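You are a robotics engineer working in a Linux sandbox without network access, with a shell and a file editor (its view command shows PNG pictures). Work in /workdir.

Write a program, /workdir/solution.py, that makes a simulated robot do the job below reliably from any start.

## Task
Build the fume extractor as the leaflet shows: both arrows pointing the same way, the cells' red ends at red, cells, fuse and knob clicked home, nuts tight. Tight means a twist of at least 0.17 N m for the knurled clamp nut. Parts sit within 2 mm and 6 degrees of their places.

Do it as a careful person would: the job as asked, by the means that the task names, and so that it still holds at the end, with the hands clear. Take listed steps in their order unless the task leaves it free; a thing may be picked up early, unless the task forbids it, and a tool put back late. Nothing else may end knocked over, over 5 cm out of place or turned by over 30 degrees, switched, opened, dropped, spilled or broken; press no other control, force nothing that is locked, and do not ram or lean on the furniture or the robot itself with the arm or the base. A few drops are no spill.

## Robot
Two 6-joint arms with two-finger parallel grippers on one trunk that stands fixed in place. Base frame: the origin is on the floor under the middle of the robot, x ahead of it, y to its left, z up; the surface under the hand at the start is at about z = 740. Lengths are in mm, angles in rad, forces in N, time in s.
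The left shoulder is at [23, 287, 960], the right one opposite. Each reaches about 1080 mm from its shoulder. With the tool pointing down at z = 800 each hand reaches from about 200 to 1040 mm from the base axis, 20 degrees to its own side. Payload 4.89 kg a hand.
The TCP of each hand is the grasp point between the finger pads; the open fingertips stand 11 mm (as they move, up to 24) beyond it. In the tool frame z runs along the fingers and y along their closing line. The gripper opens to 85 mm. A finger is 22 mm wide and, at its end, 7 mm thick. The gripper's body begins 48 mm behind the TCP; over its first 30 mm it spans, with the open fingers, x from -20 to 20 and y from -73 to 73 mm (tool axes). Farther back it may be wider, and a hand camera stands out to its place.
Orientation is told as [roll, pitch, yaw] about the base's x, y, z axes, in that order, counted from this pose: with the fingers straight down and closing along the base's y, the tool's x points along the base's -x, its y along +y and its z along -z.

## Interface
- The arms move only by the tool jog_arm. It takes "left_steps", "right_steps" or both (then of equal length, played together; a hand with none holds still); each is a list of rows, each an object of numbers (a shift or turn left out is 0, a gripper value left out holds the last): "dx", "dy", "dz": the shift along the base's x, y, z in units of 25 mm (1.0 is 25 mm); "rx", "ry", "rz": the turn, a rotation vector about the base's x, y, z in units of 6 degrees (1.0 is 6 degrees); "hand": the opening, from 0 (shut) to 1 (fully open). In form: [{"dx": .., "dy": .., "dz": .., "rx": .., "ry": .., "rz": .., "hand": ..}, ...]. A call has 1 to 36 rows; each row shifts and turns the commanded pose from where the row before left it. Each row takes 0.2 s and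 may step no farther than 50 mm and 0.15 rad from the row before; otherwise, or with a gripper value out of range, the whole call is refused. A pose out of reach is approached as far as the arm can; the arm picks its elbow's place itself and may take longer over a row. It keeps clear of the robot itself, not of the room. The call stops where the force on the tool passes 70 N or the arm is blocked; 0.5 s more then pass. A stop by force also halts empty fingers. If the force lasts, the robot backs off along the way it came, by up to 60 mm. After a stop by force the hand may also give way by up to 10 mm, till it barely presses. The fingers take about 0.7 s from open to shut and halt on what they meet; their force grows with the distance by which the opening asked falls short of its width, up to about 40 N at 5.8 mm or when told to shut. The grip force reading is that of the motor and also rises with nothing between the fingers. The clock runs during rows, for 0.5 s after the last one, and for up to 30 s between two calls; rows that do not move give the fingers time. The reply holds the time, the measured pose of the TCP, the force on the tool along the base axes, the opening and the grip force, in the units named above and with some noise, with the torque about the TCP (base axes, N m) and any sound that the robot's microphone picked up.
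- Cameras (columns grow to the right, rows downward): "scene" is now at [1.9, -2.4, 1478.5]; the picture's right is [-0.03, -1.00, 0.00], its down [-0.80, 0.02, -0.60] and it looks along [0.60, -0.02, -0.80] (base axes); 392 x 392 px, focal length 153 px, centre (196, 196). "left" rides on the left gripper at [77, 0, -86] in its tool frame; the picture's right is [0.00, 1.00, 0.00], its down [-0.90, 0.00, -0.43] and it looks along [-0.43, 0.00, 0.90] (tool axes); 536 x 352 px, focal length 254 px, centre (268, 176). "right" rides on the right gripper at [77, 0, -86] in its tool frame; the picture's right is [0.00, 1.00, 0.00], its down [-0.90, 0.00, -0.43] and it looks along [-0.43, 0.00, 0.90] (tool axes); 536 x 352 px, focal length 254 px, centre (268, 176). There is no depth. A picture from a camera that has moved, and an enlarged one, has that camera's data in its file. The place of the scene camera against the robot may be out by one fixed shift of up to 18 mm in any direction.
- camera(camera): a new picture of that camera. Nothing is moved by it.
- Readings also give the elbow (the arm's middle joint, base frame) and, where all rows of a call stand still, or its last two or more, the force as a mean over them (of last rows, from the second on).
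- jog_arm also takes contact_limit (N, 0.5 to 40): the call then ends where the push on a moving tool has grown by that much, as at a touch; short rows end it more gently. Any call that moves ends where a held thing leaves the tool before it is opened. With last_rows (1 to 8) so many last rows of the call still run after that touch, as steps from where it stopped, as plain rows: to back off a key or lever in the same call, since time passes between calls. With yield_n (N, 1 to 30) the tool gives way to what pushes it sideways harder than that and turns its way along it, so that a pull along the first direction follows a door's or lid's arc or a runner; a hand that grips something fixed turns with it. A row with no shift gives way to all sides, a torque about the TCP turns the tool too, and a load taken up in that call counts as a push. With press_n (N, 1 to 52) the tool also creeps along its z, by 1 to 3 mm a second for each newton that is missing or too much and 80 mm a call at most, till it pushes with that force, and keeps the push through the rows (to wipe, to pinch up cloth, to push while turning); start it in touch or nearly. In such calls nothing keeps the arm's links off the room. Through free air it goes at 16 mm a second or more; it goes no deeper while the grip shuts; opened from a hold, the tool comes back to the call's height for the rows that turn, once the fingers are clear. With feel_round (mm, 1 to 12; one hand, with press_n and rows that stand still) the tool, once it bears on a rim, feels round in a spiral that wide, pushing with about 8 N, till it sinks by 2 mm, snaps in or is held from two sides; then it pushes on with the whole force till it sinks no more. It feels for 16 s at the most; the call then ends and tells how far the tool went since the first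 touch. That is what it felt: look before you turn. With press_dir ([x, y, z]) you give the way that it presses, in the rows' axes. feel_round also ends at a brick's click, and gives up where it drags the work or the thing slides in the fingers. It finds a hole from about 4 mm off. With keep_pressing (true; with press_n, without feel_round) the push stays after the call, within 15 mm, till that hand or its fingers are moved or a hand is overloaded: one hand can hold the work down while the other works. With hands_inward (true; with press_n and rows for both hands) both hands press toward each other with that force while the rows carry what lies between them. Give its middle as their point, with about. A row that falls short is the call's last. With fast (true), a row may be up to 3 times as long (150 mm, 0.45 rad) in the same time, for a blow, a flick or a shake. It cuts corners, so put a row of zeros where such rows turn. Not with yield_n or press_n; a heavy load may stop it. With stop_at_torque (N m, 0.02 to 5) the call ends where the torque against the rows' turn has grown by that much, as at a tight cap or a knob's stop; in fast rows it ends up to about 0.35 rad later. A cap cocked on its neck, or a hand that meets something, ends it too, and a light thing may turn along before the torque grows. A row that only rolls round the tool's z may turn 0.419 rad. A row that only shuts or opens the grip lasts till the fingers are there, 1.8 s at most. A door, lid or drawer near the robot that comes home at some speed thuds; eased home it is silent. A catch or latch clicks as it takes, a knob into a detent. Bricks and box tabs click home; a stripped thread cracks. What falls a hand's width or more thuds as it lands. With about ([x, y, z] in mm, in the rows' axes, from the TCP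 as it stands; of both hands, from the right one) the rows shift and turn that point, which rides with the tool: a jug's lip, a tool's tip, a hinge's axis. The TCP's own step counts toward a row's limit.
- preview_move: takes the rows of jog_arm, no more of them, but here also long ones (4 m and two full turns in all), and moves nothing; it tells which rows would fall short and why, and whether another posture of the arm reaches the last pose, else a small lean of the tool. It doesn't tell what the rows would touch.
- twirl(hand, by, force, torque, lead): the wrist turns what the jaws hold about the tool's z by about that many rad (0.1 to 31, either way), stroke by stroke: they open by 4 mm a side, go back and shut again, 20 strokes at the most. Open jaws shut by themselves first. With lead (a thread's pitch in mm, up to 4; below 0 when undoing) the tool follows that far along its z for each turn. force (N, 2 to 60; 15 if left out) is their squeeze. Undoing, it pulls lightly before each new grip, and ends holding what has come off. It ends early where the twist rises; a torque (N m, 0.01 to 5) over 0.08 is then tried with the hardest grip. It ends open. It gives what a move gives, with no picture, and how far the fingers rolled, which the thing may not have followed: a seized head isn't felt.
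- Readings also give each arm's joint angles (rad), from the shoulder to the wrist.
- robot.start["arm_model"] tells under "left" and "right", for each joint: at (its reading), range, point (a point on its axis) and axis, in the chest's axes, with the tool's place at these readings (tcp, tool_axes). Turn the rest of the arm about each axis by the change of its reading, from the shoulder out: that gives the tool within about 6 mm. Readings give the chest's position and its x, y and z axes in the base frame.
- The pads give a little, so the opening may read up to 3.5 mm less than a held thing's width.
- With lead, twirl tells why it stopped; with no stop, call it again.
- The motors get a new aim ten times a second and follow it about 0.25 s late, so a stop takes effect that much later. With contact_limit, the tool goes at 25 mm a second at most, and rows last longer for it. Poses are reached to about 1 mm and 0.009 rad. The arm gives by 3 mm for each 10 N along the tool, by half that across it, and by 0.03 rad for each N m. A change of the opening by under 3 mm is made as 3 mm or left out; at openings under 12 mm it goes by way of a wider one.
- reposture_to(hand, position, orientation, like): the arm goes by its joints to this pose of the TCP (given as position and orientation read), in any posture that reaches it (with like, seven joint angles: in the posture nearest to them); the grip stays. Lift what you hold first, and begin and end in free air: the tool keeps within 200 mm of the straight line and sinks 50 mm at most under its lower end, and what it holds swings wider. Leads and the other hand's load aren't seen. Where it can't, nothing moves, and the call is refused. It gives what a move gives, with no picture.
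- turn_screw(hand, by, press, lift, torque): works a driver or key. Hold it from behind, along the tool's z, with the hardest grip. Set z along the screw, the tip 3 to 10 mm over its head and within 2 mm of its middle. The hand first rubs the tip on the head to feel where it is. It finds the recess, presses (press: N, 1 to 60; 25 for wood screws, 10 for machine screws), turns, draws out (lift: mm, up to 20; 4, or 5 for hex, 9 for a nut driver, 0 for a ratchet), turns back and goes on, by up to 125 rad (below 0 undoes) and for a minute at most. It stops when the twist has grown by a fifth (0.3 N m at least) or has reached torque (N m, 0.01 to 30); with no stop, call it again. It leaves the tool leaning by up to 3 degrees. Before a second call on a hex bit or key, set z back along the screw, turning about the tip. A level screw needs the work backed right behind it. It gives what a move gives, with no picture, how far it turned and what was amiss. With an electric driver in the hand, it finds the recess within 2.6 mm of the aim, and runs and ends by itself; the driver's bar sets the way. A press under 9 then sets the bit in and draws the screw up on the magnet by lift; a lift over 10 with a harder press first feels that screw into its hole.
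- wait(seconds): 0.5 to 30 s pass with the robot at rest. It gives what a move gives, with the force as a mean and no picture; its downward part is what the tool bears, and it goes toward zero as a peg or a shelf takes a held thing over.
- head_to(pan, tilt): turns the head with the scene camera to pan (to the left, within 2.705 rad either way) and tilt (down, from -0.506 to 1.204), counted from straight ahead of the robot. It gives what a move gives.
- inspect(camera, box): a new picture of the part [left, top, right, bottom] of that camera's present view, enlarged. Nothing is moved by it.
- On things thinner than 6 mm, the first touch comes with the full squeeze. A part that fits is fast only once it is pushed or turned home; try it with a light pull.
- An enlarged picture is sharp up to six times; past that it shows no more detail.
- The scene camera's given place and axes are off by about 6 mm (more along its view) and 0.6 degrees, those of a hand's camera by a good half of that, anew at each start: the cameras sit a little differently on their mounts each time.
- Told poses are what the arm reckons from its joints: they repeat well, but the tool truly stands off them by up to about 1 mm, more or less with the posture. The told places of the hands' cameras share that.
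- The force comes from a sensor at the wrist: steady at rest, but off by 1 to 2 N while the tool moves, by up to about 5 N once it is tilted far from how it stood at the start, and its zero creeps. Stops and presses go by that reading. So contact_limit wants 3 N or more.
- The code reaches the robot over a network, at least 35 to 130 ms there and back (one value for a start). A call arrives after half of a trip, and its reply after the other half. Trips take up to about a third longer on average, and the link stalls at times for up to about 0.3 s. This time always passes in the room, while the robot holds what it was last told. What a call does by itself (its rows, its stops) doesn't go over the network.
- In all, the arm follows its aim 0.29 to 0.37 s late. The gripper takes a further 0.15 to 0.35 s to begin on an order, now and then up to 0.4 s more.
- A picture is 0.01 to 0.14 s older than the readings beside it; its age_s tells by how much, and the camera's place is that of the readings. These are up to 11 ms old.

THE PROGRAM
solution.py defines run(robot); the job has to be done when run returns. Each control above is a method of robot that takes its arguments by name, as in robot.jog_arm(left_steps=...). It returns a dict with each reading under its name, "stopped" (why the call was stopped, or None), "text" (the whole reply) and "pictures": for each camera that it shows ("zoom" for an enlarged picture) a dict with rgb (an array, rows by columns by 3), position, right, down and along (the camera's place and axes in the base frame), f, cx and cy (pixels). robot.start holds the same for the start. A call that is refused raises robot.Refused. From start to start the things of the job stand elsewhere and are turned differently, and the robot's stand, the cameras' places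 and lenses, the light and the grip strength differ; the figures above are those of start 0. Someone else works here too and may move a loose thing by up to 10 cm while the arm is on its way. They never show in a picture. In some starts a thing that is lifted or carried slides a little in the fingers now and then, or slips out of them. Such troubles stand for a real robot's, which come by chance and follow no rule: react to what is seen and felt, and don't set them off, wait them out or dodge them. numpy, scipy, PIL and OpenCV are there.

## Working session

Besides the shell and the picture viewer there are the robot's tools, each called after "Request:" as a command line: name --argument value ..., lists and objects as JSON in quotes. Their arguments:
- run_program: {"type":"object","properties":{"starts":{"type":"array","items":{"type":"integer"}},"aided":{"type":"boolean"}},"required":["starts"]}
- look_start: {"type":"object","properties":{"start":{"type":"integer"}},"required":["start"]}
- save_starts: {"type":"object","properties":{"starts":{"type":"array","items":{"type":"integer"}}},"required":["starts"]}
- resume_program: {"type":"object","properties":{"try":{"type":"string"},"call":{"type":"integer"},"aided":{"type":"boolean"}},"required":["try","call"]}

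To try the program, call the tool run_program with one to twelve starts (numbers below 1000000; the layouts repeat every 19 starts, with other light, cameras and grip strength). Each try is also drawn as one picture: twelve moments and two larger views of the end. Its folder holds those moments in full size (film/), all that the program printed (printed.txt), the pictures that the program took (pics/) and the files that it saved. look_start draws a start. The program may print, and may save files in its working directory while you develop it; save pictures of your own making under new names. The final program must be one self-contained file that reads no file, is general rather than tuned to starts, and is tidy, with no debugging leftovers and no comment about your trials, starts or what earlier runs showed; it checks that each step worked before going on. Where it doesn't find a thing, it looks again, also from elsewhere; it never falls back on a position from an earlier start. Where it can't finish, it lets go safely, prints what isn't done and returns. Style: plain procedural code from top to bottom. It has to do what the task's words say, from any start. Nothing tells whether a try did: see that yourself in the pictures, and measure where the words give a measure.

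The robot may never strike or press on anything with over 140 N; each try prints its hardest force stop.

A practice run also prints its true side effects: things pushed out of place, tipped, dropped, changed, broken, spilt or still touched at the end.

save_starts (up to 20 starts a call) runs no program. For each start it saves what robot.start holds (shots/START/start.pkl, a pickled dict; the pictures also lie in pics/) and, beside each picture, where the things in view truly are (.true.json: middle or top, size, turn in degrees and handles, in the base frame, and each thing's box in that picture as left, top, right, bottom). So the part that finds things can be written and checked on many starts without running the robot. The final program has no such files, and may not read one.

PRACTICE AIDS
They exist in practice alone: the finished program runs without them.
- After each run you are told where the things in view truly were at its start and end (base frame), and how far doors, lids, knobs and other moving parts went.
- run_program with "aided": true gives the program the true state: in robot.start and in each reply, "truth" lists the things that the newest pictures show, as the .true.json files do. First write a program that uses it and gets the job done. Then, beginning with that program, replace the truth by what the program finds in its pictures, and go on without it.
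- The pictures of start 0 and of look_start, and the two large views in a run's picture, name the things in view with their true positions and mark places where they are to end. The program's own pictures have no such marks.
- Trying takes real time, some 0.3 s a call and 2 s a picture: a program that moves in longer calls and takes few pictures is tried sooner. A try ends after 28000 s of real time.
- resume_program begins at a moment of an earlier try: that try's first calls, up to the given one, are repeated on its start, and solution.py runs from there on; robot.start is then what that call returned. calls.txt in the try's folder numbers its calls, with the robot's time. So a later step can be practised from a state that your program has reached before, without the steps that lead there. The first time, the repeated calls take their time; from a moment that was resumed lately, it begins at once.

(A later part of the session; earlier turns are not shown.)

```bash
cd /workdir && ls && wc -l src/* && cat build.py && cat src/a_geom.py src/ba_parts.py
```

```text
__pycache__
ba0.py
bench.py
build.py
cal0L.npy
cal9.pkl
colours.py
dev.py
devtail.py
dv.py
dv2.py
ed.py
fmap.py
h0.pkl
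hfit.py
lg.sh
lib0.py
lib1.py
lib2.py
maprm.py
mfit.py
mfit2.py
mfit3.py
mfit4.py
mon.txt
mont.py
off.py
pfit.py
pics
plans.py
runs
scatter.py
shots
solution.py
src
src_old1
src_old2
src_old3
src_old4
src_old5
st.py
start0
t1.py
t10.py
t11.py
t2.py
t3.py
t4.py
t5.py
t6.py
t7.py
t8.py
t9.py
x0.py
x1.py
x2.py
x3.py
x4.py
x5.py
x6.py
x7.py
x8.py
xlib.py
xr.py
  163 src/a_geom.py
   94 src/ba_parts.py
  148 src/bb_kinds.py
  113 src/ca_fit.py
  118 src/cb_find.py
  112 src/d_arm.py
  236 src/e_room.py
  303 src/f_start.py
  273 src/g_plan.py
  195 src/h_jobs.py
 1755 total
"""build.py [experiment.py] : joins src into solution.py, with the development tail and an experiment if one is named"""
import sys, glob
s=''.join(open(f).read() for f in sorted(glob.glob('/workdir/src/*.py')))
if len(sys.argv)>1:
    s+=open('/workdir/devtail.py').read()
    for f in sys.argv[1:]: s+='\n'+open(f).read()
open('/workdir/solution.py','w').write(s); compile(s,'solution.py','exec'); print(s.count('\n'),'lines')
import functools
import itertools
from types import SimpleNamespace

import cv2
import numpy as np
from scipy.optimize import least_squares
from scipy.spatial import ConvexHull
from scipy.spatial.distance import cdist
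from scipy.spatial.transform import Rotation

X, Y, Z = np.eye(3)
TABLE = 740.0
S = SimpleNamespace()  # the robot, its last readings, and what is known of the scene
MOUNT = {}  # for each camera, how it truly sits against its told pose


# ---------------------------------------------------------------- poses (4 x 4, mm)

def frame(p=(0, 0, 0), R=None):
    T = np.eye(4)
    T[:3, 3] = p
    if R is not None:
        T[:3, :3] = R
    return T


def turn(axis, degrees):
    """A pose that turns about an axis through the origin."""
    return frame(R=Rotation.from_rotvec(unit(axis) * np.radians(degrees)).as_matrix())


def shift(x=0.0, y=0.0, z=0.0):
    return frame((x, y, z))


def nudge(step):
    """The pose for three shifts and a rotation vector."""
    return frame(step[:3], Rotation.from_rotvec(step[3:]).as_matrix())


def difference(T):
    """The three shifts and the rotation vector of a pose."""
    return np.r_[T[:3, 3], Rotation.from_matrix(T[:3, :3]).as_rotvec()]


def inv(T):
    return frame(-T[:3, :3].T @ T[:3, 3], T[:3, :3].T)


def carry(T, points):
    return np.asarray(points, float) @ T[:3, :3].T + T[:3, 3]


def unit(v):
    v = np.asarray(v, float)
    return v / np.maximum(np.linalg.norm(v, axis=-1, keepdims=True), 1e-9)


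def angle(a, b):
    return np.degrees(np.arccos(np.clip(unit(a) @ unit(b), -1, 1)))


def axes(p, y, z):
    """The pose at p with this z axis, its y axis as near to y as can be."""
    z = unit(z)
    x = unit(np.cross(y, z))
    return frame(p, np.stack([x, np.cross(z, x), z], 1))


# ---------------------------------------------------------------- shapes

def box(x0, x1, y0, y1, z0, z1):
    return np.array(list(itertools.product((x0, x1), (y0, y1), (z0, z1))), float)


def ring(radius, z, x=0.0, y=0.0, sides=32):
    a = np.arange(sides) * 2 * np.pi / sides
    return np.stack([x + radius * np.cos(a), y + radius * np.sin(a), np.full(sides, float(z))], 1)


def rod(radius, z0, z1, x=0.0, y=0.0, sides=32):
    return np.r_[ring(radius, z0, x, y, sides), ring(radius, z1, x, y, sides)]


def oblong(x0, x1, y0, y1, z):
    return np.array([(x0, y0, z), (x1, y0, z), (x1, y1, z), (x0, y1, z)], float)


def shape(solids, marks=(), spacing=1.5, plain=()):
    """A model from convex solids and flat marks (outline, normal), with points along its edges.
    The plain solids only hide things: their edges are not looked for."""
    edges, planes = [], []
    for count, corners in enumerate(list(solids) + list(plain)):
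        hull = ConvexHull(corners)
        planes.append(np.unique(hull.equations.round(6), axis=0))
        normals = hull.equations[:, :3]
        for i, neighbours in enumerate(hull.neighbors if count < len(solids) else ()):
            for k, j in enumerate(neighbours):
                bend = normals[i] @ normals[j]
                if j > i and bend < 0.99999:
                    a, b = corners[np.delete(hull.simplices[i], k)]
                    edges.append((a, b, normals[i], normals[j], bend < 0.75))
    for outline, normal in marks:
        edges += [(a, b, normal, normal, True) for a, b in zip(outline, np.roll(outline, -1, 0))]
    rows = []
    for a, b, n1, n2, sharp in edges:
        n = max(1, int(np.linalg.norm(b - a) / spacing))
        rows += [np.r_[a + (b - a) * (k + 0.5) / n, unit(b - a), n1, n2, sharp] for k in range(n)]
    rows = np.array(rows).reshape(-1, 13)
    corners = list(solids) + list(plain)
    middles = np.array([c.mean(0) for c in corners])
    return SimpleNamespace(corners=corners, planes=planes, middles=middles, points=rows[:, :3], along=rows[:, 3:6],
                           radii=np.array([np.linalg.norm(c - m, axis=1).max() for c, m in zip(corners, middles)]),
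                           n1=rows[:, 6:9], n2=rows[:, 9:12], sharp=rows[:, 12] > 0, hull=np.vstack(corners))


def hidden(model, T, points, eye, margin=-0.15):
    """Which points the model at pose T hides from the eye."""
    local, eye = carry(inv(T), points), carry(inv(T), eye)
    out = np.zeros(len(points), bool)
    middle = local.mean(0)
    share = np.clip((model.middles - middle) @ (eye - middle) / np.sum((eye - middle) ** 2), 0, 1)
    apart = np.linalg.norm(model.middles - middle - share[:, None] * (eye - middle), axis=1) - model.radii - margin
    for k in np.flatnonzero(apart < np.linalg.norm(local - middle, axis=1).max()):
        planes = model.planes[k]
        start = local @ planes[:, :3].T + planes[:, 3] - margin
        end = planes[:, :3] @ eye + planes[:, 3] - margin
        near = np.flatnonzero(~((start > 0) & (end > 0)).any(1) & ~out)
        start = start[near]
        cross = start / np.where(np.abs(start - end) < 1e-9, 1e-9, start - end)
        out[near] = np.where(start > 0, cross, 0).max(1) < np.where(end > 0, cross, 1).min(1)
    return out


def skin(solid, count=120):
    """Points spread over a convex solid's surface, with their normals."""
    hull = ConvexHull(solid)
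    a, b, c = np.moveaxis(solid[hull.simplices], 1, 0)
    area = np.cumsum(np.linalg.norm(np.cross(b - a, c - a), axis=1))
    k = np.arange(count) + 0.5
    face = np.searchsorted(area, k / count * area[-1])
    u, v = np.sqrt(k * 0.7549 % 1)[:, None], (k * 0.5698 % 1)[:, None]
    return a[face] * (1 - u) + b[face] * u * (1 - v) + c[face] * u * v, hull.equations[face, :3]


def block(x, y, half_x, half_y, height):
    return box(x - half_x, x + half_x, y - half_y, y + half_y, 0, height)


def rounded(half_x, half_y, radius, z0, z1):
    return np.array([(sx * (half_x - radius + radius * np.cos(a)), sy * (half_y - radius + radius * np.sin(a)), z)
                     for sx in (-1, 1) for sy in (-1, 1) for a in np.radians([0, 22.5, 45, 67.5, 90]) for z in (z0, z1)])


def along_y(points):
    """The same shape with its y and z changed over."""
    return np.asarray(points, float)[:, [0, 2, 1]]


def arrow(tail, neck, point, shaft, head, z):
    return np.array([(shaft, tail, z), (shaft, neck, z), (head, neck, z), (0, point, z),
                     (-head, neck, z), (-shaft, neck, z), (-shaft, tail, z)], float)


# ---------------------------------------------------------------- the housing and its board
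# Housing axes: the origin lies under its middle, x runs from the cells to the duct, the air goes to -y.
# The board's axes are the same, lower by the housing's feet.

DUCT_X, DUCT_TOP, FLOOR, FEET, BOARD = 32.0, 64.75, 4.0, 0.9, 10.0
SLOTS = [(-63.4, 3), (-35.6, 25), (-4.4, 10), (21.4, 14), (45.1, 6), (63.4, 3)]
STUDS = [(-7.4, -57.9), (71.4, 57.9)]
HOLDERS = [(-28.0, 36.0), (-61.0, 36.0)]
SHAFT, SOCKET = (-50.0, -58.0), (-50.0, -28.0)
RACK = [(-124, 10), (-80, 3), (-30, 25), (22, 6), (66, 3), (112, 14)]
RACK_Y = 160.0


def housing_model():
    solids = [box(-79.7, 80, -77.7, 77.7, 0, FLOOR), box(-75.5, -24.3, -75.5, -12.4, FLOOR, 23.6),
              box(-4.6, 4.6, -12, 12, 23.6, 32) + (*SOCKET, 0), np.r_[rod(3, 23.6, 34.5, *SHAFT, 16), ring(2.3, 35.3, *SHAFT, 16)]]
    ends = [-71.25] + [y + side * (thick / 2 + 0.33) for y, thick in SLOTS for side in (-1, 1)] + [71.25]
    for side in (-1, 1):
        rib, wall, outside = DUCT_X + side * np.array([26.4, 30.4, 34.45])
        solids.append(box(wall, outside, -71.25, 71.25, FLOOR, DUCT_TOP))
        solids += [np.r_[box(rib, wall, a, b, FLOOR, 61.5), oblong(rib, wall, a + 1.6, b - 1.6, 64.55)]
                   for a, b in zip(ends[::2], ends[1::2])]
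    for x, y in STUDS:
        solids += [rod(7, FLOOR, DUCT_TOP + 0.2, x, y), rod(2.45, DUCT_TOP, 72.2, x, y, 16)]
    marks = [(carry(shift(-2.45, 0, 45.3) @ turn(Y, -90), arrow(22, -4.2, -22.3, 4.2, 11.5, 0)), -X)]
    marks += [(oblong(-0.55, 0.55, y - 2.7, y + 2.7, 32) + (*SOCKET, 0), Z) for y in (-4.6, 4.6)]
    for x, y in HOLDERS:
        for side in (-1, 1):
            solids.append(box(x - 10.7, x + 10.7, y + side * 33.35, y + side * 36.85, FLOOR, 22.85))
            solids += [box(x + side * 9.8, x + side * 12.4, y + at - 2.85, y + at + 2.85, FLOOR, 17.6) for at in (-24, 24)]
        marks += [(oblong(x - 3.3, x + 3.3, 21.45, 23.15, FLOOR), Z), (oblong(x - 0.85, x + 0.85, 19, 25.6, FLOOR), Z)]
    return shape(solids, marks, spacing=2.0)


def board_model():
    """The board with its rack, cradles, rests and stops."""
    solids = [box(-152, 148, -220, 220, -BOARD, 0), block(-124, -40, 6, 13, 8)]
    for side in (-1, 1):
        solids += [block(x + side * (thick / 2 + 2.6), RACK_Y, 1.9, 21.8, 13) for x, thick in RACK]
        solids.append(block(66 + side * 36, -160, 4, 30, 8))
        for other in (-1, 1):
            solids += [block(x + other * 11.1, -160 + side * 24, 1.45, 3, 13) for x in (-78, -38)]
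            solids += [block(side * 83.6, other * 51, 3, 10, 6), block(side * 52, other * 81.5, 10, 3, 6)]
        solids += [block(x, -160 + side * 24, 9.7, 3, 3.5) for x in (-78, -38)]
    return shape([], plain=solids)


HOUSING, FIXTURES = housing_model(), board_model()
RAISED = shape([], plain=FIXTURES.corners[1:])
ELECTRICS = shape([], plain=[solid for solid in HOUSING.corners if solid[:, 0].max() < -15])
LEAFLET = shape([], plain=[np.r_[oblong(160, 400, -270, 270, -BOARD), oblong(340, 400, -270, 270, 270)]])


# ---------------------------------------------------------------- the gripper, in the tool's axes

FULL_OPENING, PAD_HALF = 85.0, 11.0
CAMERA = axes((76.6, 0, -86.2), (-0.9028, 0, -0.43), (-0.43, 0, 0.9028))


def fingertip(opening):
    """How far the fingertips stand beyond the TCP."""
    return np.sqrt(57.5 ** 2 - (opening / 2 - 5.7) ** 2) - 33.15


def both_sides(solids):
    return [solid * (1, side, 1) for solid in solids for side in (-1, 1)]


def crust(solids, spacing):
    """Points all over the solids' faces and edges."""
    faces = [skin(solid, int(ConvexHull(solid).area / (1.5 * spacing) ** 2))[0] for solid in solids]
    return np.vstack([*solids, *faces, shape(solids, spacing=spacing).points])


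@functools.cache
def gripper(opening):
    """The hand at an opening: its pads as a camera sees them, what of it blocks the view, and points that must stay clear."""
    y, z = opening / 2, fingertip(opening)
    outline = [(x, z - 37.3) for x in (-PAD_HALF, PAD_HALF)]
    outline += [(side * (6 + 5 * np.cos(a)), z - 5 + 5 * np.sin(a)) for side in (-1, 1) for a in np.radians([0, 30, 60, 90])]
    pads = [np.array([(u, y + depth, v) for u, v in outline for depth in layer]) for layer in ((0, 1.55), (1.55, 6.6))]
    elbow = 62 + 0.14 * opening
    fingers = [box(-PAD_HALF, PAD_HALF, y, y + 7, z - 37.5, z),
               np.r_[oblong(-7, 7, y + 6, y + 13, z - 6.5), box(-8, 8, y + 3, y + 32, z - 56, z - 44)]]
    links = [np.r_[box(-15, 15, y + 1, y + 14, z - 50, z - 37), box(-20, 20, 8, 21, -82, -66)],
             np.r_[box(-13, 13, y + 20, y + 33, z - 56, z - 44), box(-17, 17, 40, elbow, -86, -60)]]
    body = [np.r_[oblong(-20, 20, -22, 22, -48), box(-20, 20, -42, 42, -101, -76)], rod(39, -165, -101, sides=16),
            box(-58, -32, -18, 18, -120, -82), box(36, 70, -8, 8, -126, -100),
            np.array([(u, side * 15, v) for u, v in ((63, -94), (87, -82), (99, -105), (77, -115)) for side in (-1, 1)], float)]
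    return SimpleNamespace(pads=shape(both_sides(pads), spacing=1.0), blind=shape([], plain=both_sides(fingers + links) + body[:1]),
                           fingers=crust(both_sides(fingers), 2.0), body=crust(both_sides(links) + body, 6.0),
                           whole=shape([], plain=both_sides(fingers + links) + body))
```

```bash
cd /workdir && cat src/bb_kinds.py src/ca_fit.py
```

```text
# ---------------------------------------------------------------- the loose parts, each in the axes it has when built in

ANY_TURNS = Rotation.random(20000, 0).as_matrix()


def spins(axis, count):
    return [turn(axis, 360 * k / count) for k in range(count)]


def upright(up):
    """The turn that brings this axis of a part to the top."""
    return inv(axes((0, 0, 0), X if abs(up[1]) > 0.9 else Y, up))


def patch(points, normal):
    return np.asarray(points, float), np.tile(normal, (len(points), 1))


def hold(tip, closing, approach, width, cost=0.0, give=2):
    """A way to hold a part, with either finger on either side. G is the tool's pose in the part's axes.
    tip: where the middle of the fingers' ends comes. give: how much higher they may take it."""
    return [SimpleNamespace(G=axes(tip, side * closing, approach) @ shift(z=-fingertip(width)), width=width, cost=cost,
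                            give=give, low=False) for side in (1, -1)]


def leaning(corner, closing, up, toward, degrees, width, cost, low=False):
    """A hold for turning a part over: the hand leans from up toward another axis, its pads' lowest corner at corner.
    low: the corner must come as near to the ground as it can."""
    s, c = np.sin(np.radians(degrees)), np.cos(np.radians(degrees))
    holds = hold(corner + PAD_HALF * (s * up - c * toward), closing, -c * up - s * toward, width, cost)
    for way in holds:
        way.low = low
    return holds


def rolling(ground, up, radius, degrees, cost):
    """A leaning hold that stays clear of the ground both while a round part stands on this end and while it lies."""
    corner = (ground + 1.3 * up) * Z + (2 * PAD_HALF * np.cos(np.radians(degrees)) - radius + 1.3) * Y
    return leaning(corner, X, up * Z, Y, degrees, 2 * radius, cost)


def distinct(turns, alike, degrees):
    """Poses from those of the turns that lie so far apart, not counting what leaves the part as it was."""
    kept = []
    while len(turns):
        kept.append(frame(R=turns[0]))
        same = np.array([(kept[-1] @ T)[:3, :3] for T in alike])
        turns = turns[np.einsum("nij,kij->nk", turns, same).max(1) < 1 + 2 * np.cos(np.radians(degrees))]
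    return kept


def kind(name, model, paint, alike, ups, holds, round_about=None, thick=None, berths=(), shows=1.0, lean=180):
    """paint: colours with the spots that show them. alike: the turns that leave the part as it was.
    ups: the axes that may point up when it is set down, the best first. lean: how far it may tilt after a fall.
    round_about: the axis of a round part. thick: that of a plate.
    berths: its poses in the places that the board has for it. shows: the share of its edges that stand out."""
    middle = (model.hull.min(0) + model.hull.max(0)) / 2
    size = np.ptp(model.hull, axis=0).max()
    level = np.array([(turn(Z, yaw) @ upright(up))[:3, :3] for up in ups for yaw in range(0, 360, 10 if size > 50 else 15)])
    tumbled = np.r_[level, ANY_TURNS[ANY_TURNS[:, 2, 2] > np.cos(np.radians(lean))]]
    return SimpleNamespace(name=name, model=model, paint=paint, alike=alike, ups=ups, holds=holds,
                           rests=distinct(level, alike, 6), tumbles=distinct(tumbled, alike, np.clip(1150 / size, 12, 22)),
                           round_about=round_about, thick=thick, berths=berths, shows=shows, middle=middle, size=size,
                           crust=crust(model.corners, min(4.0, size / 10)))


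def in_rack(thick):
    return [shift(x, RACK_Y, 30) @ turn(Z, 90) for x, gap in RACK if gap == thick]


def plate_kind(name, thick, colour, inner):
    body = box(-30, 30, -thick / 2, thick / 2, -30, 30)
    marks = [(along_y(outline) + side * thick / 2 * Y, side * Y) for outline in inner for side in (-1, 1)]
    points, normals = skin(body, 500)
    rim = np.abs(points[:, [0, 2]]).max(1) > 26.5
    holds = hold(15 * Z, Y, -Z, thick, give=10)
    for degrees in (40, 50):
        holds += leaning(25 * Z + (1 - thick / 2) * Y, X, Y, Z, degrees, 60, 40, low=thick < 8)
    return kind(name, shape([body], marks), [(colour, points[rim], normals[rim])],
                [a @ b for a in spins(Y, 4) for b in spins(Z, 2)], [Z, Y], holds, thick=thick, berths=in_rack(thick))


def fan_kind():
    body = along_y(rounded(30, 30, 2.3, -12.5, 12.5))
    marks = [(carry(side, arrow(10.6, -1.95, -10.8, 1.8, 5.55, 30)), side[:3, 2]) for side in spins(Y, 4)]
    marks += [(along_y(ring(radius, side * 12.5)), side * Y) for radius, side in ((27.85, 1), (27.85, -1), (11, -1))]
    paint = [("black", *skin(body)), ("white", *patch(along_y(ring(6, -12.5, sides=8)), -Y)),
             ("black", *patch(along_y(ring(6, 12.5, sides=8)), Y))]
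    for side in spins(Y, 4):
        head = np.array([(-3, -3.6, 30), (3, -3.6, 30), (0, -6, 30)])
        paint += [("white", *patch(carry(side, head), side[:3, 2])),
                  ("black", *patch(carry(side, head[:2] * (1.3, -1, 1)), side[:3, 2]))]
    holds = hold(17 * Z, Y, -Z, 25, give=4)
    for side, degrees in itertools.product((-1, 1), (35, 45, 55)):
        holds += leaning(14 * Z - side * 7 * Y, X, side * Y, Z, degrees, 60, 10)
    return kind("fan", shape([body], marks), paint, spins(Y, 4), [Z, Y, -Y], holds, berths=in_rack(25))


def cell_kind():
    red, purple = along_y(rod(9.25, -31.85, -22.3)), along_y(rod(9.25, -22.3, 31.85))
    model = shape([red, purple], [(along_y(ring(6.85, 31.85)), Y)], 1.2, plain=[along_y(rod(3.9, -33.2, -31.85, sides=8))])
    holds = [way for along in (0, -5, 5) for way in hold(along * Y - 4.5 * Z, X, -Z, 18.5, abs(along), give=1)]
    return kind("cell", model, [("purple", *skin(purple)), ("red", *skin(red))], spins(Y, 36), [Z], holds, Y)


def fuse_kind():
    body = box(-2.3, 2.3, -9.4, 9.4, 6.5, 18.5)
    blades = [box(-0.33, 0.33, y - 2.6, y + 2.6, 0, 6.5) for y in (-4.6, 4.6)]
    holds = hold(9 * Z, X, -Z, 5) + hold((-1.3, 0, 12.5), Y, -X, 19, 30)
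    for degrees in (30, 38, 45):
        holds += leaning(np.array([-1.3, 0, 16.5]), Y, X, Z, degrees, 19, degrees / 3, low=True)
    return kind("fuse", shape([body] + blades, spacing=0.7), [("yellow", *skin(body))], spins(Z, 2), [X, Z], holds)


def knob_kind():
    body = np.r_[rod(9.8, 0, 15.3), ring(9.3, 15.8)]
    paint = [("red", *skin(body)), ("red", *patch(ring(1.5, 15.8, sides=6), Z)), ("hole", *patch(ring(1.5, 0, sides=6), -Z))]
    holds = hold(4 * Z, X, -Z, 20, give=4)
    for ground, up, degrees in ((0, 1, 60), (0, 1, 45), (15.8, -1, 60), (15.8, -1, 45)):
        holds += rolling(ground, up, 10, degrees, 10)
    return kind("knob", shape([body], [(ring(3.15, 0, sides=16), -Z)], 0.8), paint, spins(Z, 24), [Z, X, -Z], holds, Z)


def nut_kind():
    body, hub = carry(turn(Z, 15), rod(12, 6, 16, sides=12)), rod(6.5, 0, 6)
    marks = [(ring(2.8, 0, sides=16), -Z), (ring(2.8, 16, sides=16), Z)]
    holds = hold(6 * Z, X, -Z, 23.2, give=3) + rolling(0, 1, 11.6, 45, 10) + rolling(0, 1, 11.6, 55, 10)
    holds += rolling(16, -1, 11.6, 60, 10) + rolling(16, -1, 11.6, 54, 16)
    return kind("nut", shape([body, hub], marks, 0.8), [("dark", *skin(body)), ("dark", *skin(hub))],
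                spins(Z, 12), [Z, X, -Z], holds, Z)


def cover_kind():
    plate, handle = rounded(47.45, 71.45, 5, 0, 4), box(-6, 6, -19.8, 19.8, 4, 25.6)
    marks = [(ring(2.9, 4, side * 39.45, side * 57.9, 16), Z) for side in (-1, 1)]
    return kind("cover", shape([plate, handle], marks, 2.0), [("grey", *skin(plate))], spins(Z, 2), [Z],
                hold(8 * Z, X, -Z, 12, give=4) + hold(8 * Z, Y, -Z, 40, 5, give=4),
                berths=[shift(66, -160, 8) @ turn(Z, 90)], shows=0.82, lean=35)


FRAME = [oblong(-26, 26, -26, 26, 0)]
FAN, CELL, FUSE, KNOB, NUT, COVER = fan_kind(), cell_kind(), fuse_kind(), knob_kind(), nut_kind(), cover_kind()
DUST = plate_kind("dust filter", 6, "blue", FRAME)
PLEATED = plate_kind("pleated filter", 14, "pale", FRAME)
CARBON = plate_kind("carbon filter", 10, "green", FRAME)
GUARD = plate_kind("wire guard", 3, "plain", [ring(radius, 0) for radius in (27, 20.7, 14.1)])

# ---------------------------------------------------------------- fitting models to pictures

def eye_of(view):
    """The true pose of the camera that took the view."""
    return view.told @ MOUNT[view.camera]


def project(view, points):
    local = carry(inv(eye_of(view)), points)
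    return local[..., :2] / np.maximum(local[..., 2:], 1.0) * view.f + view.middle


def sight(view, pixel):
    """The camera's place and the direction of the ray through a pixel."""
    eye = eye_of(view)
    flat = (np.asarray(pixel, float) - view.middle) / view.f
    return eye[:3, 3], unit(np.concatenate([flat, np.ones_like(flat[..., :1])], -1) @ eye[:3, :3].T)


def on_level(view, pixel, height):
    origin, ray = sight(view, pixel)
    return origin + ray * ((height - origin[2]) / np.minimum(ray[..., 2:], -1e-3))


def inside(view, pixels, border=3):
    return ((pixels > border) & (pixels < np.array(view.rgb.shape[1::-1]) - border)).all(-1)


def sample(image, pixels):
    where = (pixels - 0.5).astype(np.float32)
    return cv2.remap(image, where[..., 0], where[..., 1], cv2.INTER_LINEAR, borderMode=cv2.BORDER_REPLICATE)


def unhidden(view, points, index, others):
    """Those of the indices whose points the view shows."""
    index = index[inside(view, project(view, points[index]))]
    for model, pose, margin in [(model, pose, -0.15) for model, pose in others] + view.blinds:
        if len(index):
            index = index[~hidden(model, pose, points[index], eye_of(view)[:3, 3], margin)]
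    return index


def edges_in_view(model, T, view, others=(), most=10 ** 6):
    """The indices of the model's edge points that the view should show."""
    to_eye = unit(carry(inv(T), eye_of(view)[:3, 3]) - model.points)
    a, b = (model.n1 * to_eye).sum(1), (model.n2 * to_eye).sum(1)
    shown = (a * b < 0) | (model.sharp & (np.minimum(a, b) > 0) & (np.maximum(a, b) > 0.2))
    index = np.flatnonzero(shown & (np.abs((model.along * to_eye).sum(1)) < 0.96))
    return unhidden(view, carry(T, model.points), index[::1 + len(index) // most], [(model, T), *others])


def find_edges(model, T, view, index, reach):
    """Looks across each edge, up to reach mm, for a step in colour.
    Gives the picture's normals, the pixels found and how clear each step is."""
    points = carry(T, model.points[index])
    pixels = project(view, points)
    along = unit(project(view, points + 0.1 * model.along[index] @ T[:3, :3].T) - pixels)
    across = along[:, ::-1] * (-1, 1)
    per_mm = view.f / np.linalg.norm(T[:3, 3] - view.told[:3, 3])
    span = max(2.0, reach * per_mm)
    step = max(0.5, span / 14)
    offsets = np.arange(-np.ceil(span / step) - 3, np.ceil(span / step) + 3.5) * step
    line = pixels[:, None] + offsets[None, :, None] * across[:, None]
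    side = max(1.0, 0.45 * per_mm)
    profile = sum(sample(view.smooth, line + k * side * along[:, None]) for k in (-1, -0.5, 0, 0.5, 1)) / 5
    slope = np.linalg.norm(profile[:, 4:] + profile[:, 3:-1] - profile[:, 1:-3] - profile[:, :-4], axis=2) / 2
    offsets = offsets[3:-3]
    before, here, after = slope[:, :-2], slope[:, 1:-1], slope[:, 2:]
    worth = np.where((here >= before) & (here > after), np.sqrt(here), 0) * np.exp(-(offsets / span) ** 2)
    best = worth.argmax(1)
    before, here, after = (s[np.arange(len(best)), best] for s in (before, here, after))
    found = offsets[best] + step * np.clip(0.5 * (before - after) / np.minimum(before + after - 2 * here, -1e-6), -0.5, 0.5)
    clear = np.where(worth.max(1) > 0, np.clip(here / view.grain - 1, 0, 2) / 2, 0)
    return across, pixels + found[:, None] * across, clear


def edge_errors(view, points, across, found):
    """Each edge's error in mm, and the direction in which its point must move to change it."""
    eye = eye_of(view)
    local = carry(inv(eye), points)
    normal = np.c_[across, -(across * (found - view.middle)).sum(1) / view.f]
    normal = unit(normal)
    return (local * normal).sum(1), normal @ eye[:3, :3].T


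def fit(model, T, views, slack, reaches=(4, 2, 1, 0.6), others=(), pivot=np.eye(4)):
    """Moves the pose T till the model's edges lie on those in the views.
    slack: how far (mm, degrees) it may be expected to move, in the axes that the pivot has in the model."""
    T, pivot = nudge(difference(T)), nudge(difference(pivot))
    start = T @ pivot
    stiff = 1 / np.r_[slack[:3], np.radians(slack[3:])] ** 2
    support = 0.0
    for reach in reaches:
        shown = [(view, edges_in_view(model, T, view, others)) for view in views]
        shown = [(view, index) for view, index in shown if len(index)]
        if not shown:
            break
        points = carry(inv(pivot), np.vstack([model.points[index] for _, index in shown]))
        for _ in range(2):
            found = [find_edges(model, T, view, index, reach) for view, index in shown]
            clear = np.concatenate([f[2] for f in found])
            for width in (1.0, 0.7, 0.5):
                parts = [edge_errors(view, carry(T, model.points[index]), f[0], f[1])
                         for (view, index), f in zip(shown, found)]
                error = np.concatenate([p[0] for p in parts])
                normal = np.vstack([p[1] for p in parts]) @ (T @ pivot)[:3, :3]
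                J = np.c_[normal, np.cross(points, normal)]
                weight = clear / (1 + (error / (0.6 * width * reach)) ** 2) ** 2 / (0.6 * max(reach, 0.8)) ** 2
                pull = J.T @ (weight * error) + stiff * difference(inv(start) @ T @ pivot)
                T = T @ pivot @ nudge(-np.linalg.solve((J.T * weight) @ J + np.diag(stiff), pull)) @ inv(pivot)
        support = float(np.mean(clear * np.exp(-(error / 0.45) ** 2)))
    return SimpleNamespace(T=T, support=support, count=sum(len(index) for _, index in shown))
```

```bash
cd /workdir && cat src/cb_find.py src/d_arm.py
```

```text
# ---------------------------------------------------------------- recognising a part

COLOURS = {  # hue (degrees) with its tolerance, saturation from and to, brightness from and to (the table's is about 1)
    "red": (0, 13, 0.42, 1, 0.2, 9), "orange": (24, 10, 0.5, 1, 0.3, 9), "yellow": (52, 14, 0.4, 1, 0.35, 9),
    "green": (130, 30, 0.28, 1, 0.2, 9), "blue": (222, 17, 0.42, 1, 0.22, 9), "purple": (263, 23, 0.36, 1, 0.2, 9),
    "black": (0, 180, 0, 0.45, 0, 0.47), "dark": (0, 180, 0, 0.45, 0, 0.6), "grey": (0, 180, 0, 0.35, 0.28, 0.64),
    "white": (0, 180, 0, 0.28, 0.55, 9), "pale": (0, 180, 0, 0.15, 0.6, 9), "plain": (0, 180, 0, 0.3, 0.4, 9),
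    "hole": (0, 180, 0, 1, 0, 0.48), "cloth": (0, 180, 0.35, 1, 0.1, 9)}


def tint(view, colour):
    """Where the view shows the colour."""
    if colour not in view.maps:
        hue, within, least, most, dark, bright = COLOURS[colour]
        burnt_out = np.float32(255 * S.gain[view.camera].min())
        h, s, v = cv2.split(cv2.cvtColor(np.minimum(view.smooth, burnt_out) / 190, cv2.COLOR_RGB2HSV))
        v /= np.clip(np.percentile(v[::4, ::4], 85), 0.95, 1.4)
        found = (np.abs((h - hue + 180) % 360 - 180) <= within) & (s >= least) & (s <= most) & (v >= dark) & (v <= bright)
        view.maps[colour] = found.astype(np.float32)
    return view.maps[colour]


def edge_maps(view, width):
    """For eight directions, where an edge that faces that way lies within about width pixels."""
    width = int(np.clip(round(width), 1, 12))
    if width not in view.maps:
        image = cv2.GaussianBlur(view.smooth, (0, 0), 0.3 + 0.15 * width)
        dx, dy = (cv2.Sobel(image, cv2.CV_32F, *order) / 8 for order in ((1, 0), (0, 1)))
        xx, yy, xy = (dx * dx).sum(2), (dy * dy).sum(2), (dx * dy).sum(2)
        strength = np.sqrt(xx + yy) * (1.5 + 0.15 * width) / view.grain
        strength = np.clip(strength - 1, 0, None) / (strength + 2)
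        facing = np.arctan2(2 * xy, xx - yy)
        disc = cv2.getStructuringElement(cv2.MORPH_ELLIPSE, (width // 2 * 2 + 1,) * 2)
        maps = np.array([cv2.GaussianBlur(cv2.dilate(strength * np.clip(np.cos(facing - k * np.pi / 4), 0, 1) ** 2, disc),
                                          (0, 0), 0.5 * width) for k in range(8)], np.float32)
        view.maps[width] = maps - 0.6 * maps.mean(0)
    return view.maps[width]


def cells_of(view, points, shifts):
    """The picture's cell for each point under each shift, as a flat index."""
    eye, (rows, columns) = eye_of(view), view.rgb.shape[:2]
    local = carry(inv(eye), points).astype(np.float32).T[:, None] + (shifts @ eye[:3, :3]).astype(np.float32).T[:, :, None]
    u, v = local[:2] * (view.f / np.maximum(local[2], 1)) + view.middle[:, None, None].astype(np.float32)
    return np.clip(v, 0, rows - 1).astype(int) * columns + np.clip(u, 0, columns - 1).astype(int)


def colour_match(paint, model, T, views, shifts, others):
    """For each shift, how well the views show the model's colours where they should."""
    total, weights = np.zeros(len(shifts)), 1e-6
    if not paint:
        return total
    points, normals = (np.vstack([p[k] for p in paint]) for k in (1, 2))
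    group = np.concatenate([[k] * len(p[1]) for k, p in enumerate(paint)])
    points, normals = carry(T, points), normals @ T[:3, :3].T
    for view in views:
        facing = (unit(view.told[:3, 3] - points) * normals).sum(1)
        index = unhidden(view, points, np.flatnonzero(facing > 0.15), [(model, T), *others])
        for k in np.unique(group[index]):
            spots = index[group[index] == k][:40]
            weight = (2.0 if k == 0 else 1.0) * facing[spots].mean() * min(1.0, len(spots) / min(8, len(paint[k][1])))
            total += weight * tint(view, paint[k][0]).ravel()[cells_of(view, points[spots], shifts)].mean(1)
            weights += weight
    return total / weights


def match(model, paint, T, views, step, counts, others=(), along=np.eye(3)):
    """Tries the pose under a grid of shifts along three axes. Gives the best score with its pose."""
    shifts = step * np.stack(np.meshgrid(*[np.arange(-n, n + 1) for n in counts]), -1).reshape(-1, 3) @ along.T
    total, seen = np.zeros(len(shifts)), 10
    for view in views:
        index = edges_in_view(model, T, view, others, most=240)
        if len(index):
            points = carry(T, model.points[index])
            run = project(view, points + 0.1 * model.along[index] @ T[:3, :3].T) - project(view, points)
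            facing = np.round(np.arctan2(run[:, 0], -run[:, 1]) / (np.pi / 8)).astype(int) % 8
            maps = edge_maps(view, step * view.f / np.linalg.norm(T[:3, 3] - view.told[:3, 3]))
            total += maps.ravel()[cells_of(view, points, shifts) + facing * maps[0].size].sum(1)
            seen += len(index)
    score = total / seen
    best = np.argsort(-score)[:150]
    score = score[best] + 0.4 * colour_match(paint, model, T, views, shifts[best], others)
    return score.max(), frame(shifts[best[score.argmax()]]) @ T


def about(point, change, T):
    """The pose T turned about a point."""
    return frame(point) @ change @ frame(-np.asarray(point)) @ T


def settle(kind, T, views, others, slack=(3, 3, 3, 8, 8, 8), reaches=(2.5, 1.5, 1, 0.6), pivot=None):
    """Fits a part from near its pose, and rates the result by edges and colours.
    A sheen may hide a colour, so colours count for less where the edges agree very well."""
    found = fit(kind.model, T, views, slack, reaches, others, frame(kind.middle) if pivot is None else pivot)
    found.colour = colour_match(kind.paint, kind.model, found.T, views, np.zeros((1, 3)), others)[0]
    edges = found.support / kind.shows * min(1.0, found.count / 60)
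    found.worth = edges * (found.colour + (1 - found.colour) * np.interp(edges, (0.7, 0.92), (0, 0.55)))
    return found


def recognise(kind, poses, views, others, spread=5, coarse=False):
    """The best poses of the part that can be reached from these rough ones, which are the rougher if coarse."""
    step = 1.5 + kind.size / 45
    rough = [match(kind.model, kind.paint, T, views, 1.7 * step if coarse else step, (spread, spread, 3), others) for T in poses]
    fits = []
    for score, T in sorted(rough, key=lambda r: -r[0])[:10 if coarse else 4]:
        for degrees, stride in [(13, step), (9, step)] * coarse + [(9, 0.6 * step), (9, 0.6 * step), (4, 0.6 * step)]:
            middle = carry(T, kind.middle)
            near = [T] + [about(middle, turn(axis, side * degrees), T) for axis in (X, Y, Z) for side in (-1, 1)]
            score, T = max((match(kind.model, kind.paint, N, views, stride, (2, 2, 2), others) for N in near), key=lambda r: r[0])
        fits.append(settle(kind, T, views, others))
    return fits


def best_of(finds):
    return max(finds, key=lambda found: found.worth)

# ---------------------------------------------------------------- the arms

SIDE, OTHER = {"left": 1, "right": -1}, {"left": "right", "right": "left"}
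DOWN = frame(R=np.diag([-1.0, 1.0, -1.0]))
STILL = {"dx": 0.0}
UPPER_ARM, FOREARM, WRIST_OFFSET, WRIST, HAND = 425.0, 392.0, 134.0, 100.0, 242.0


def call(name, **arguments):
    reply = getattr(S.robot, name)(**arguments)
    if "left_position" in reply:
        S.now = reply
    S.clicks += any(line.startswith("heard") and ("snap" in line or "click" in line) for line in reply["text"].splitlines())
    return reply


def reading(hand, name):
    return np.array(S.now[hand + "_" + name], float)


def tool(hand):
    """The tool's pose, counted the way that its camera's place is."""
    R = Rotation.from_euler("xyz", reading(hand, "orientation")).as_matrix()
    return frame(reading(hand, "position") + S.offset[hand], R) @ DOWN


def opening(hand):
    return int(round(float(reading(hand, "opening"))))


def jaws(hand):
    """How far apart the pads' faces are."""
    return round(S.held.width) if S.held is not None and S.held.hand == hand else max(0, opening(hand))


def held_pose():
    return tool(S.held.hand) @ inv(S.held.G)


def shoulder_of(hand):
    return np.add(S.robot.start["arm_model"][hand]["point"][0], S.robot.start["chest position"])


def posture(hand, T):
    """How the arm stands, elbow up, with its tool at T: its angles, its links, and whether it gets there."""
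    side, z, shoulder = SIDE[hand], T[:3, 2], shoulder_of(hand)
    wrist = T[:3, 3] - HAND * z
    out = wrist - shoulder
    radius = max(np.hypot(out[0], out[1]), WRIST_OFFSET)
    heading = np.arctan2(out[1], out[0]) + side * np.arcsin(WRIST_OFFSET / radius)
    ahead, across = np.array([[np.cos(heading), np.sin(heading), 0], [-np.sin(heading), np.cos(heading), 0]])
    link = unit(np.cross(z, across))
    inner = wrist - WRIST * link
    end = inner + side * WRIST_OFFSET * across
    span = np.linalg.norm(end - shoulder)
    bend = np.arccos(np.clip((UPPER_ARM ** 2 + span ** 2 - FOREARM ** 2) / (2 * UPPER_ARM * span), -1, 1))
    rise = np.arctan2((end - shoulder)[2], (end - shoulder) @ ahead) + bend
    elbow = shoulder + UPPER_ARM * (np.cos(rise) * ahead + np.sin(rise) * Z)
    angles = np.array([heading, -np.arctan2(link[2], link @ ahead), np.arcsin(np.clip(z @ across, -1, 1)),
                       np.arctan2(np.cross(link, T[:3, 0]) @ z, -link @ T[:3, 0])])
    links = [(elbow, end), (end + side * 20 * across, inner), (inner - 20 * link, wrist), (wrist - 20 * z, wrist + 70 * z)]
    good = 240 < span < UPPER_ARM + FOREARM - 8 and radius > 260 and abs(angles[2]) < 1.25 and abs(angles[3]) < 2.88
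    return SimpleNamespace(angles=angles, links=links, span=span, good=good)


def between(hand, A, B, stride):
    """Poses from A to B on a straight line, the wrist turning the way that its joints allow."""
    a, b = posture(hand, A).angles, posture(hand, B).angles
    shares = np.linspace(0, 1, 9)

    def pose(share):
        angles = a + share * (b - a)
        R = Rotation.from_euler("ZYX", angles[:3]) * Rotation.from_rotvec(Z * angles[3])
        return frame(A[:3, 3] + share * (B - A)[:3, 3], R.as_matrix()) @ DOWN

    swing = 8 * max(np.linalg.norm(difference(inv(pose(s)) @ pose(t))[3:]) for s, t in zip(shares, shares[1:]))
    count = int(np.ceil(max(1, np.linalg.norm((B - A)[:3, 3]) / stride, swing / 0.14)))
    return [pose((k + 1) / count) for k in range(count)]


def row(A, B):
    turned = Rotation.from_matrix(B[:3, :3] @ A[:3, :3].T).as_rotvec(degrees=True)
    return dict(zip(("dx", "dy", "dz", "rx", "ry", "rz"), np.r_[(B - A)[:3, 3] / 25, turned / 6].tolist()))


def move(hand, *goals, stride=45.0, width=None, rest=0, **options):
    """Takes the tool through the goals, with a pause at each corner. Tells whether it was stopped."""
    rows, pose = [], tool(hand)
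    for goal in goals:
        poses = [pose] + between(hand, pose, goal, stride)
        rows += [STILL] * bool(rows) + [row(A, B) for A, B in zip(poses, poses[1:])]
        pose = goal
    rows += [STILL] * rest
    if width is not None:
        rows[0] = dict(rows[0], hand=float(width / FULL_OPENING))
    return any(call("jog_arm", **{hand + "_steps": rows[first:first + 36]}, **options)["stopped"]
               for first in range(0, len(rows), 36))


def set_grip(hand, width):
    call("jog_arm", **{hand + "_steps": [{"hand": float(np.clip(width / FULL_OPENING, 0, 1))}]})


def press(hand, forces):
    """Presses straight down with one force after another till something clicks, then eases off. Tells whether it clicked."""
    clicks, rows = S.clicks, {hand + "_steps": [STILL] * 7}
    for force in forces:
        if S.clicks == clicks:
            call("jog_arm", **rows, press_n=force, press_dir=[0, 0, -1])
    call("jog_arm", **rows, press_n=2, press_dir=[0, 0, -1])
    return S.clicks > clicks
```

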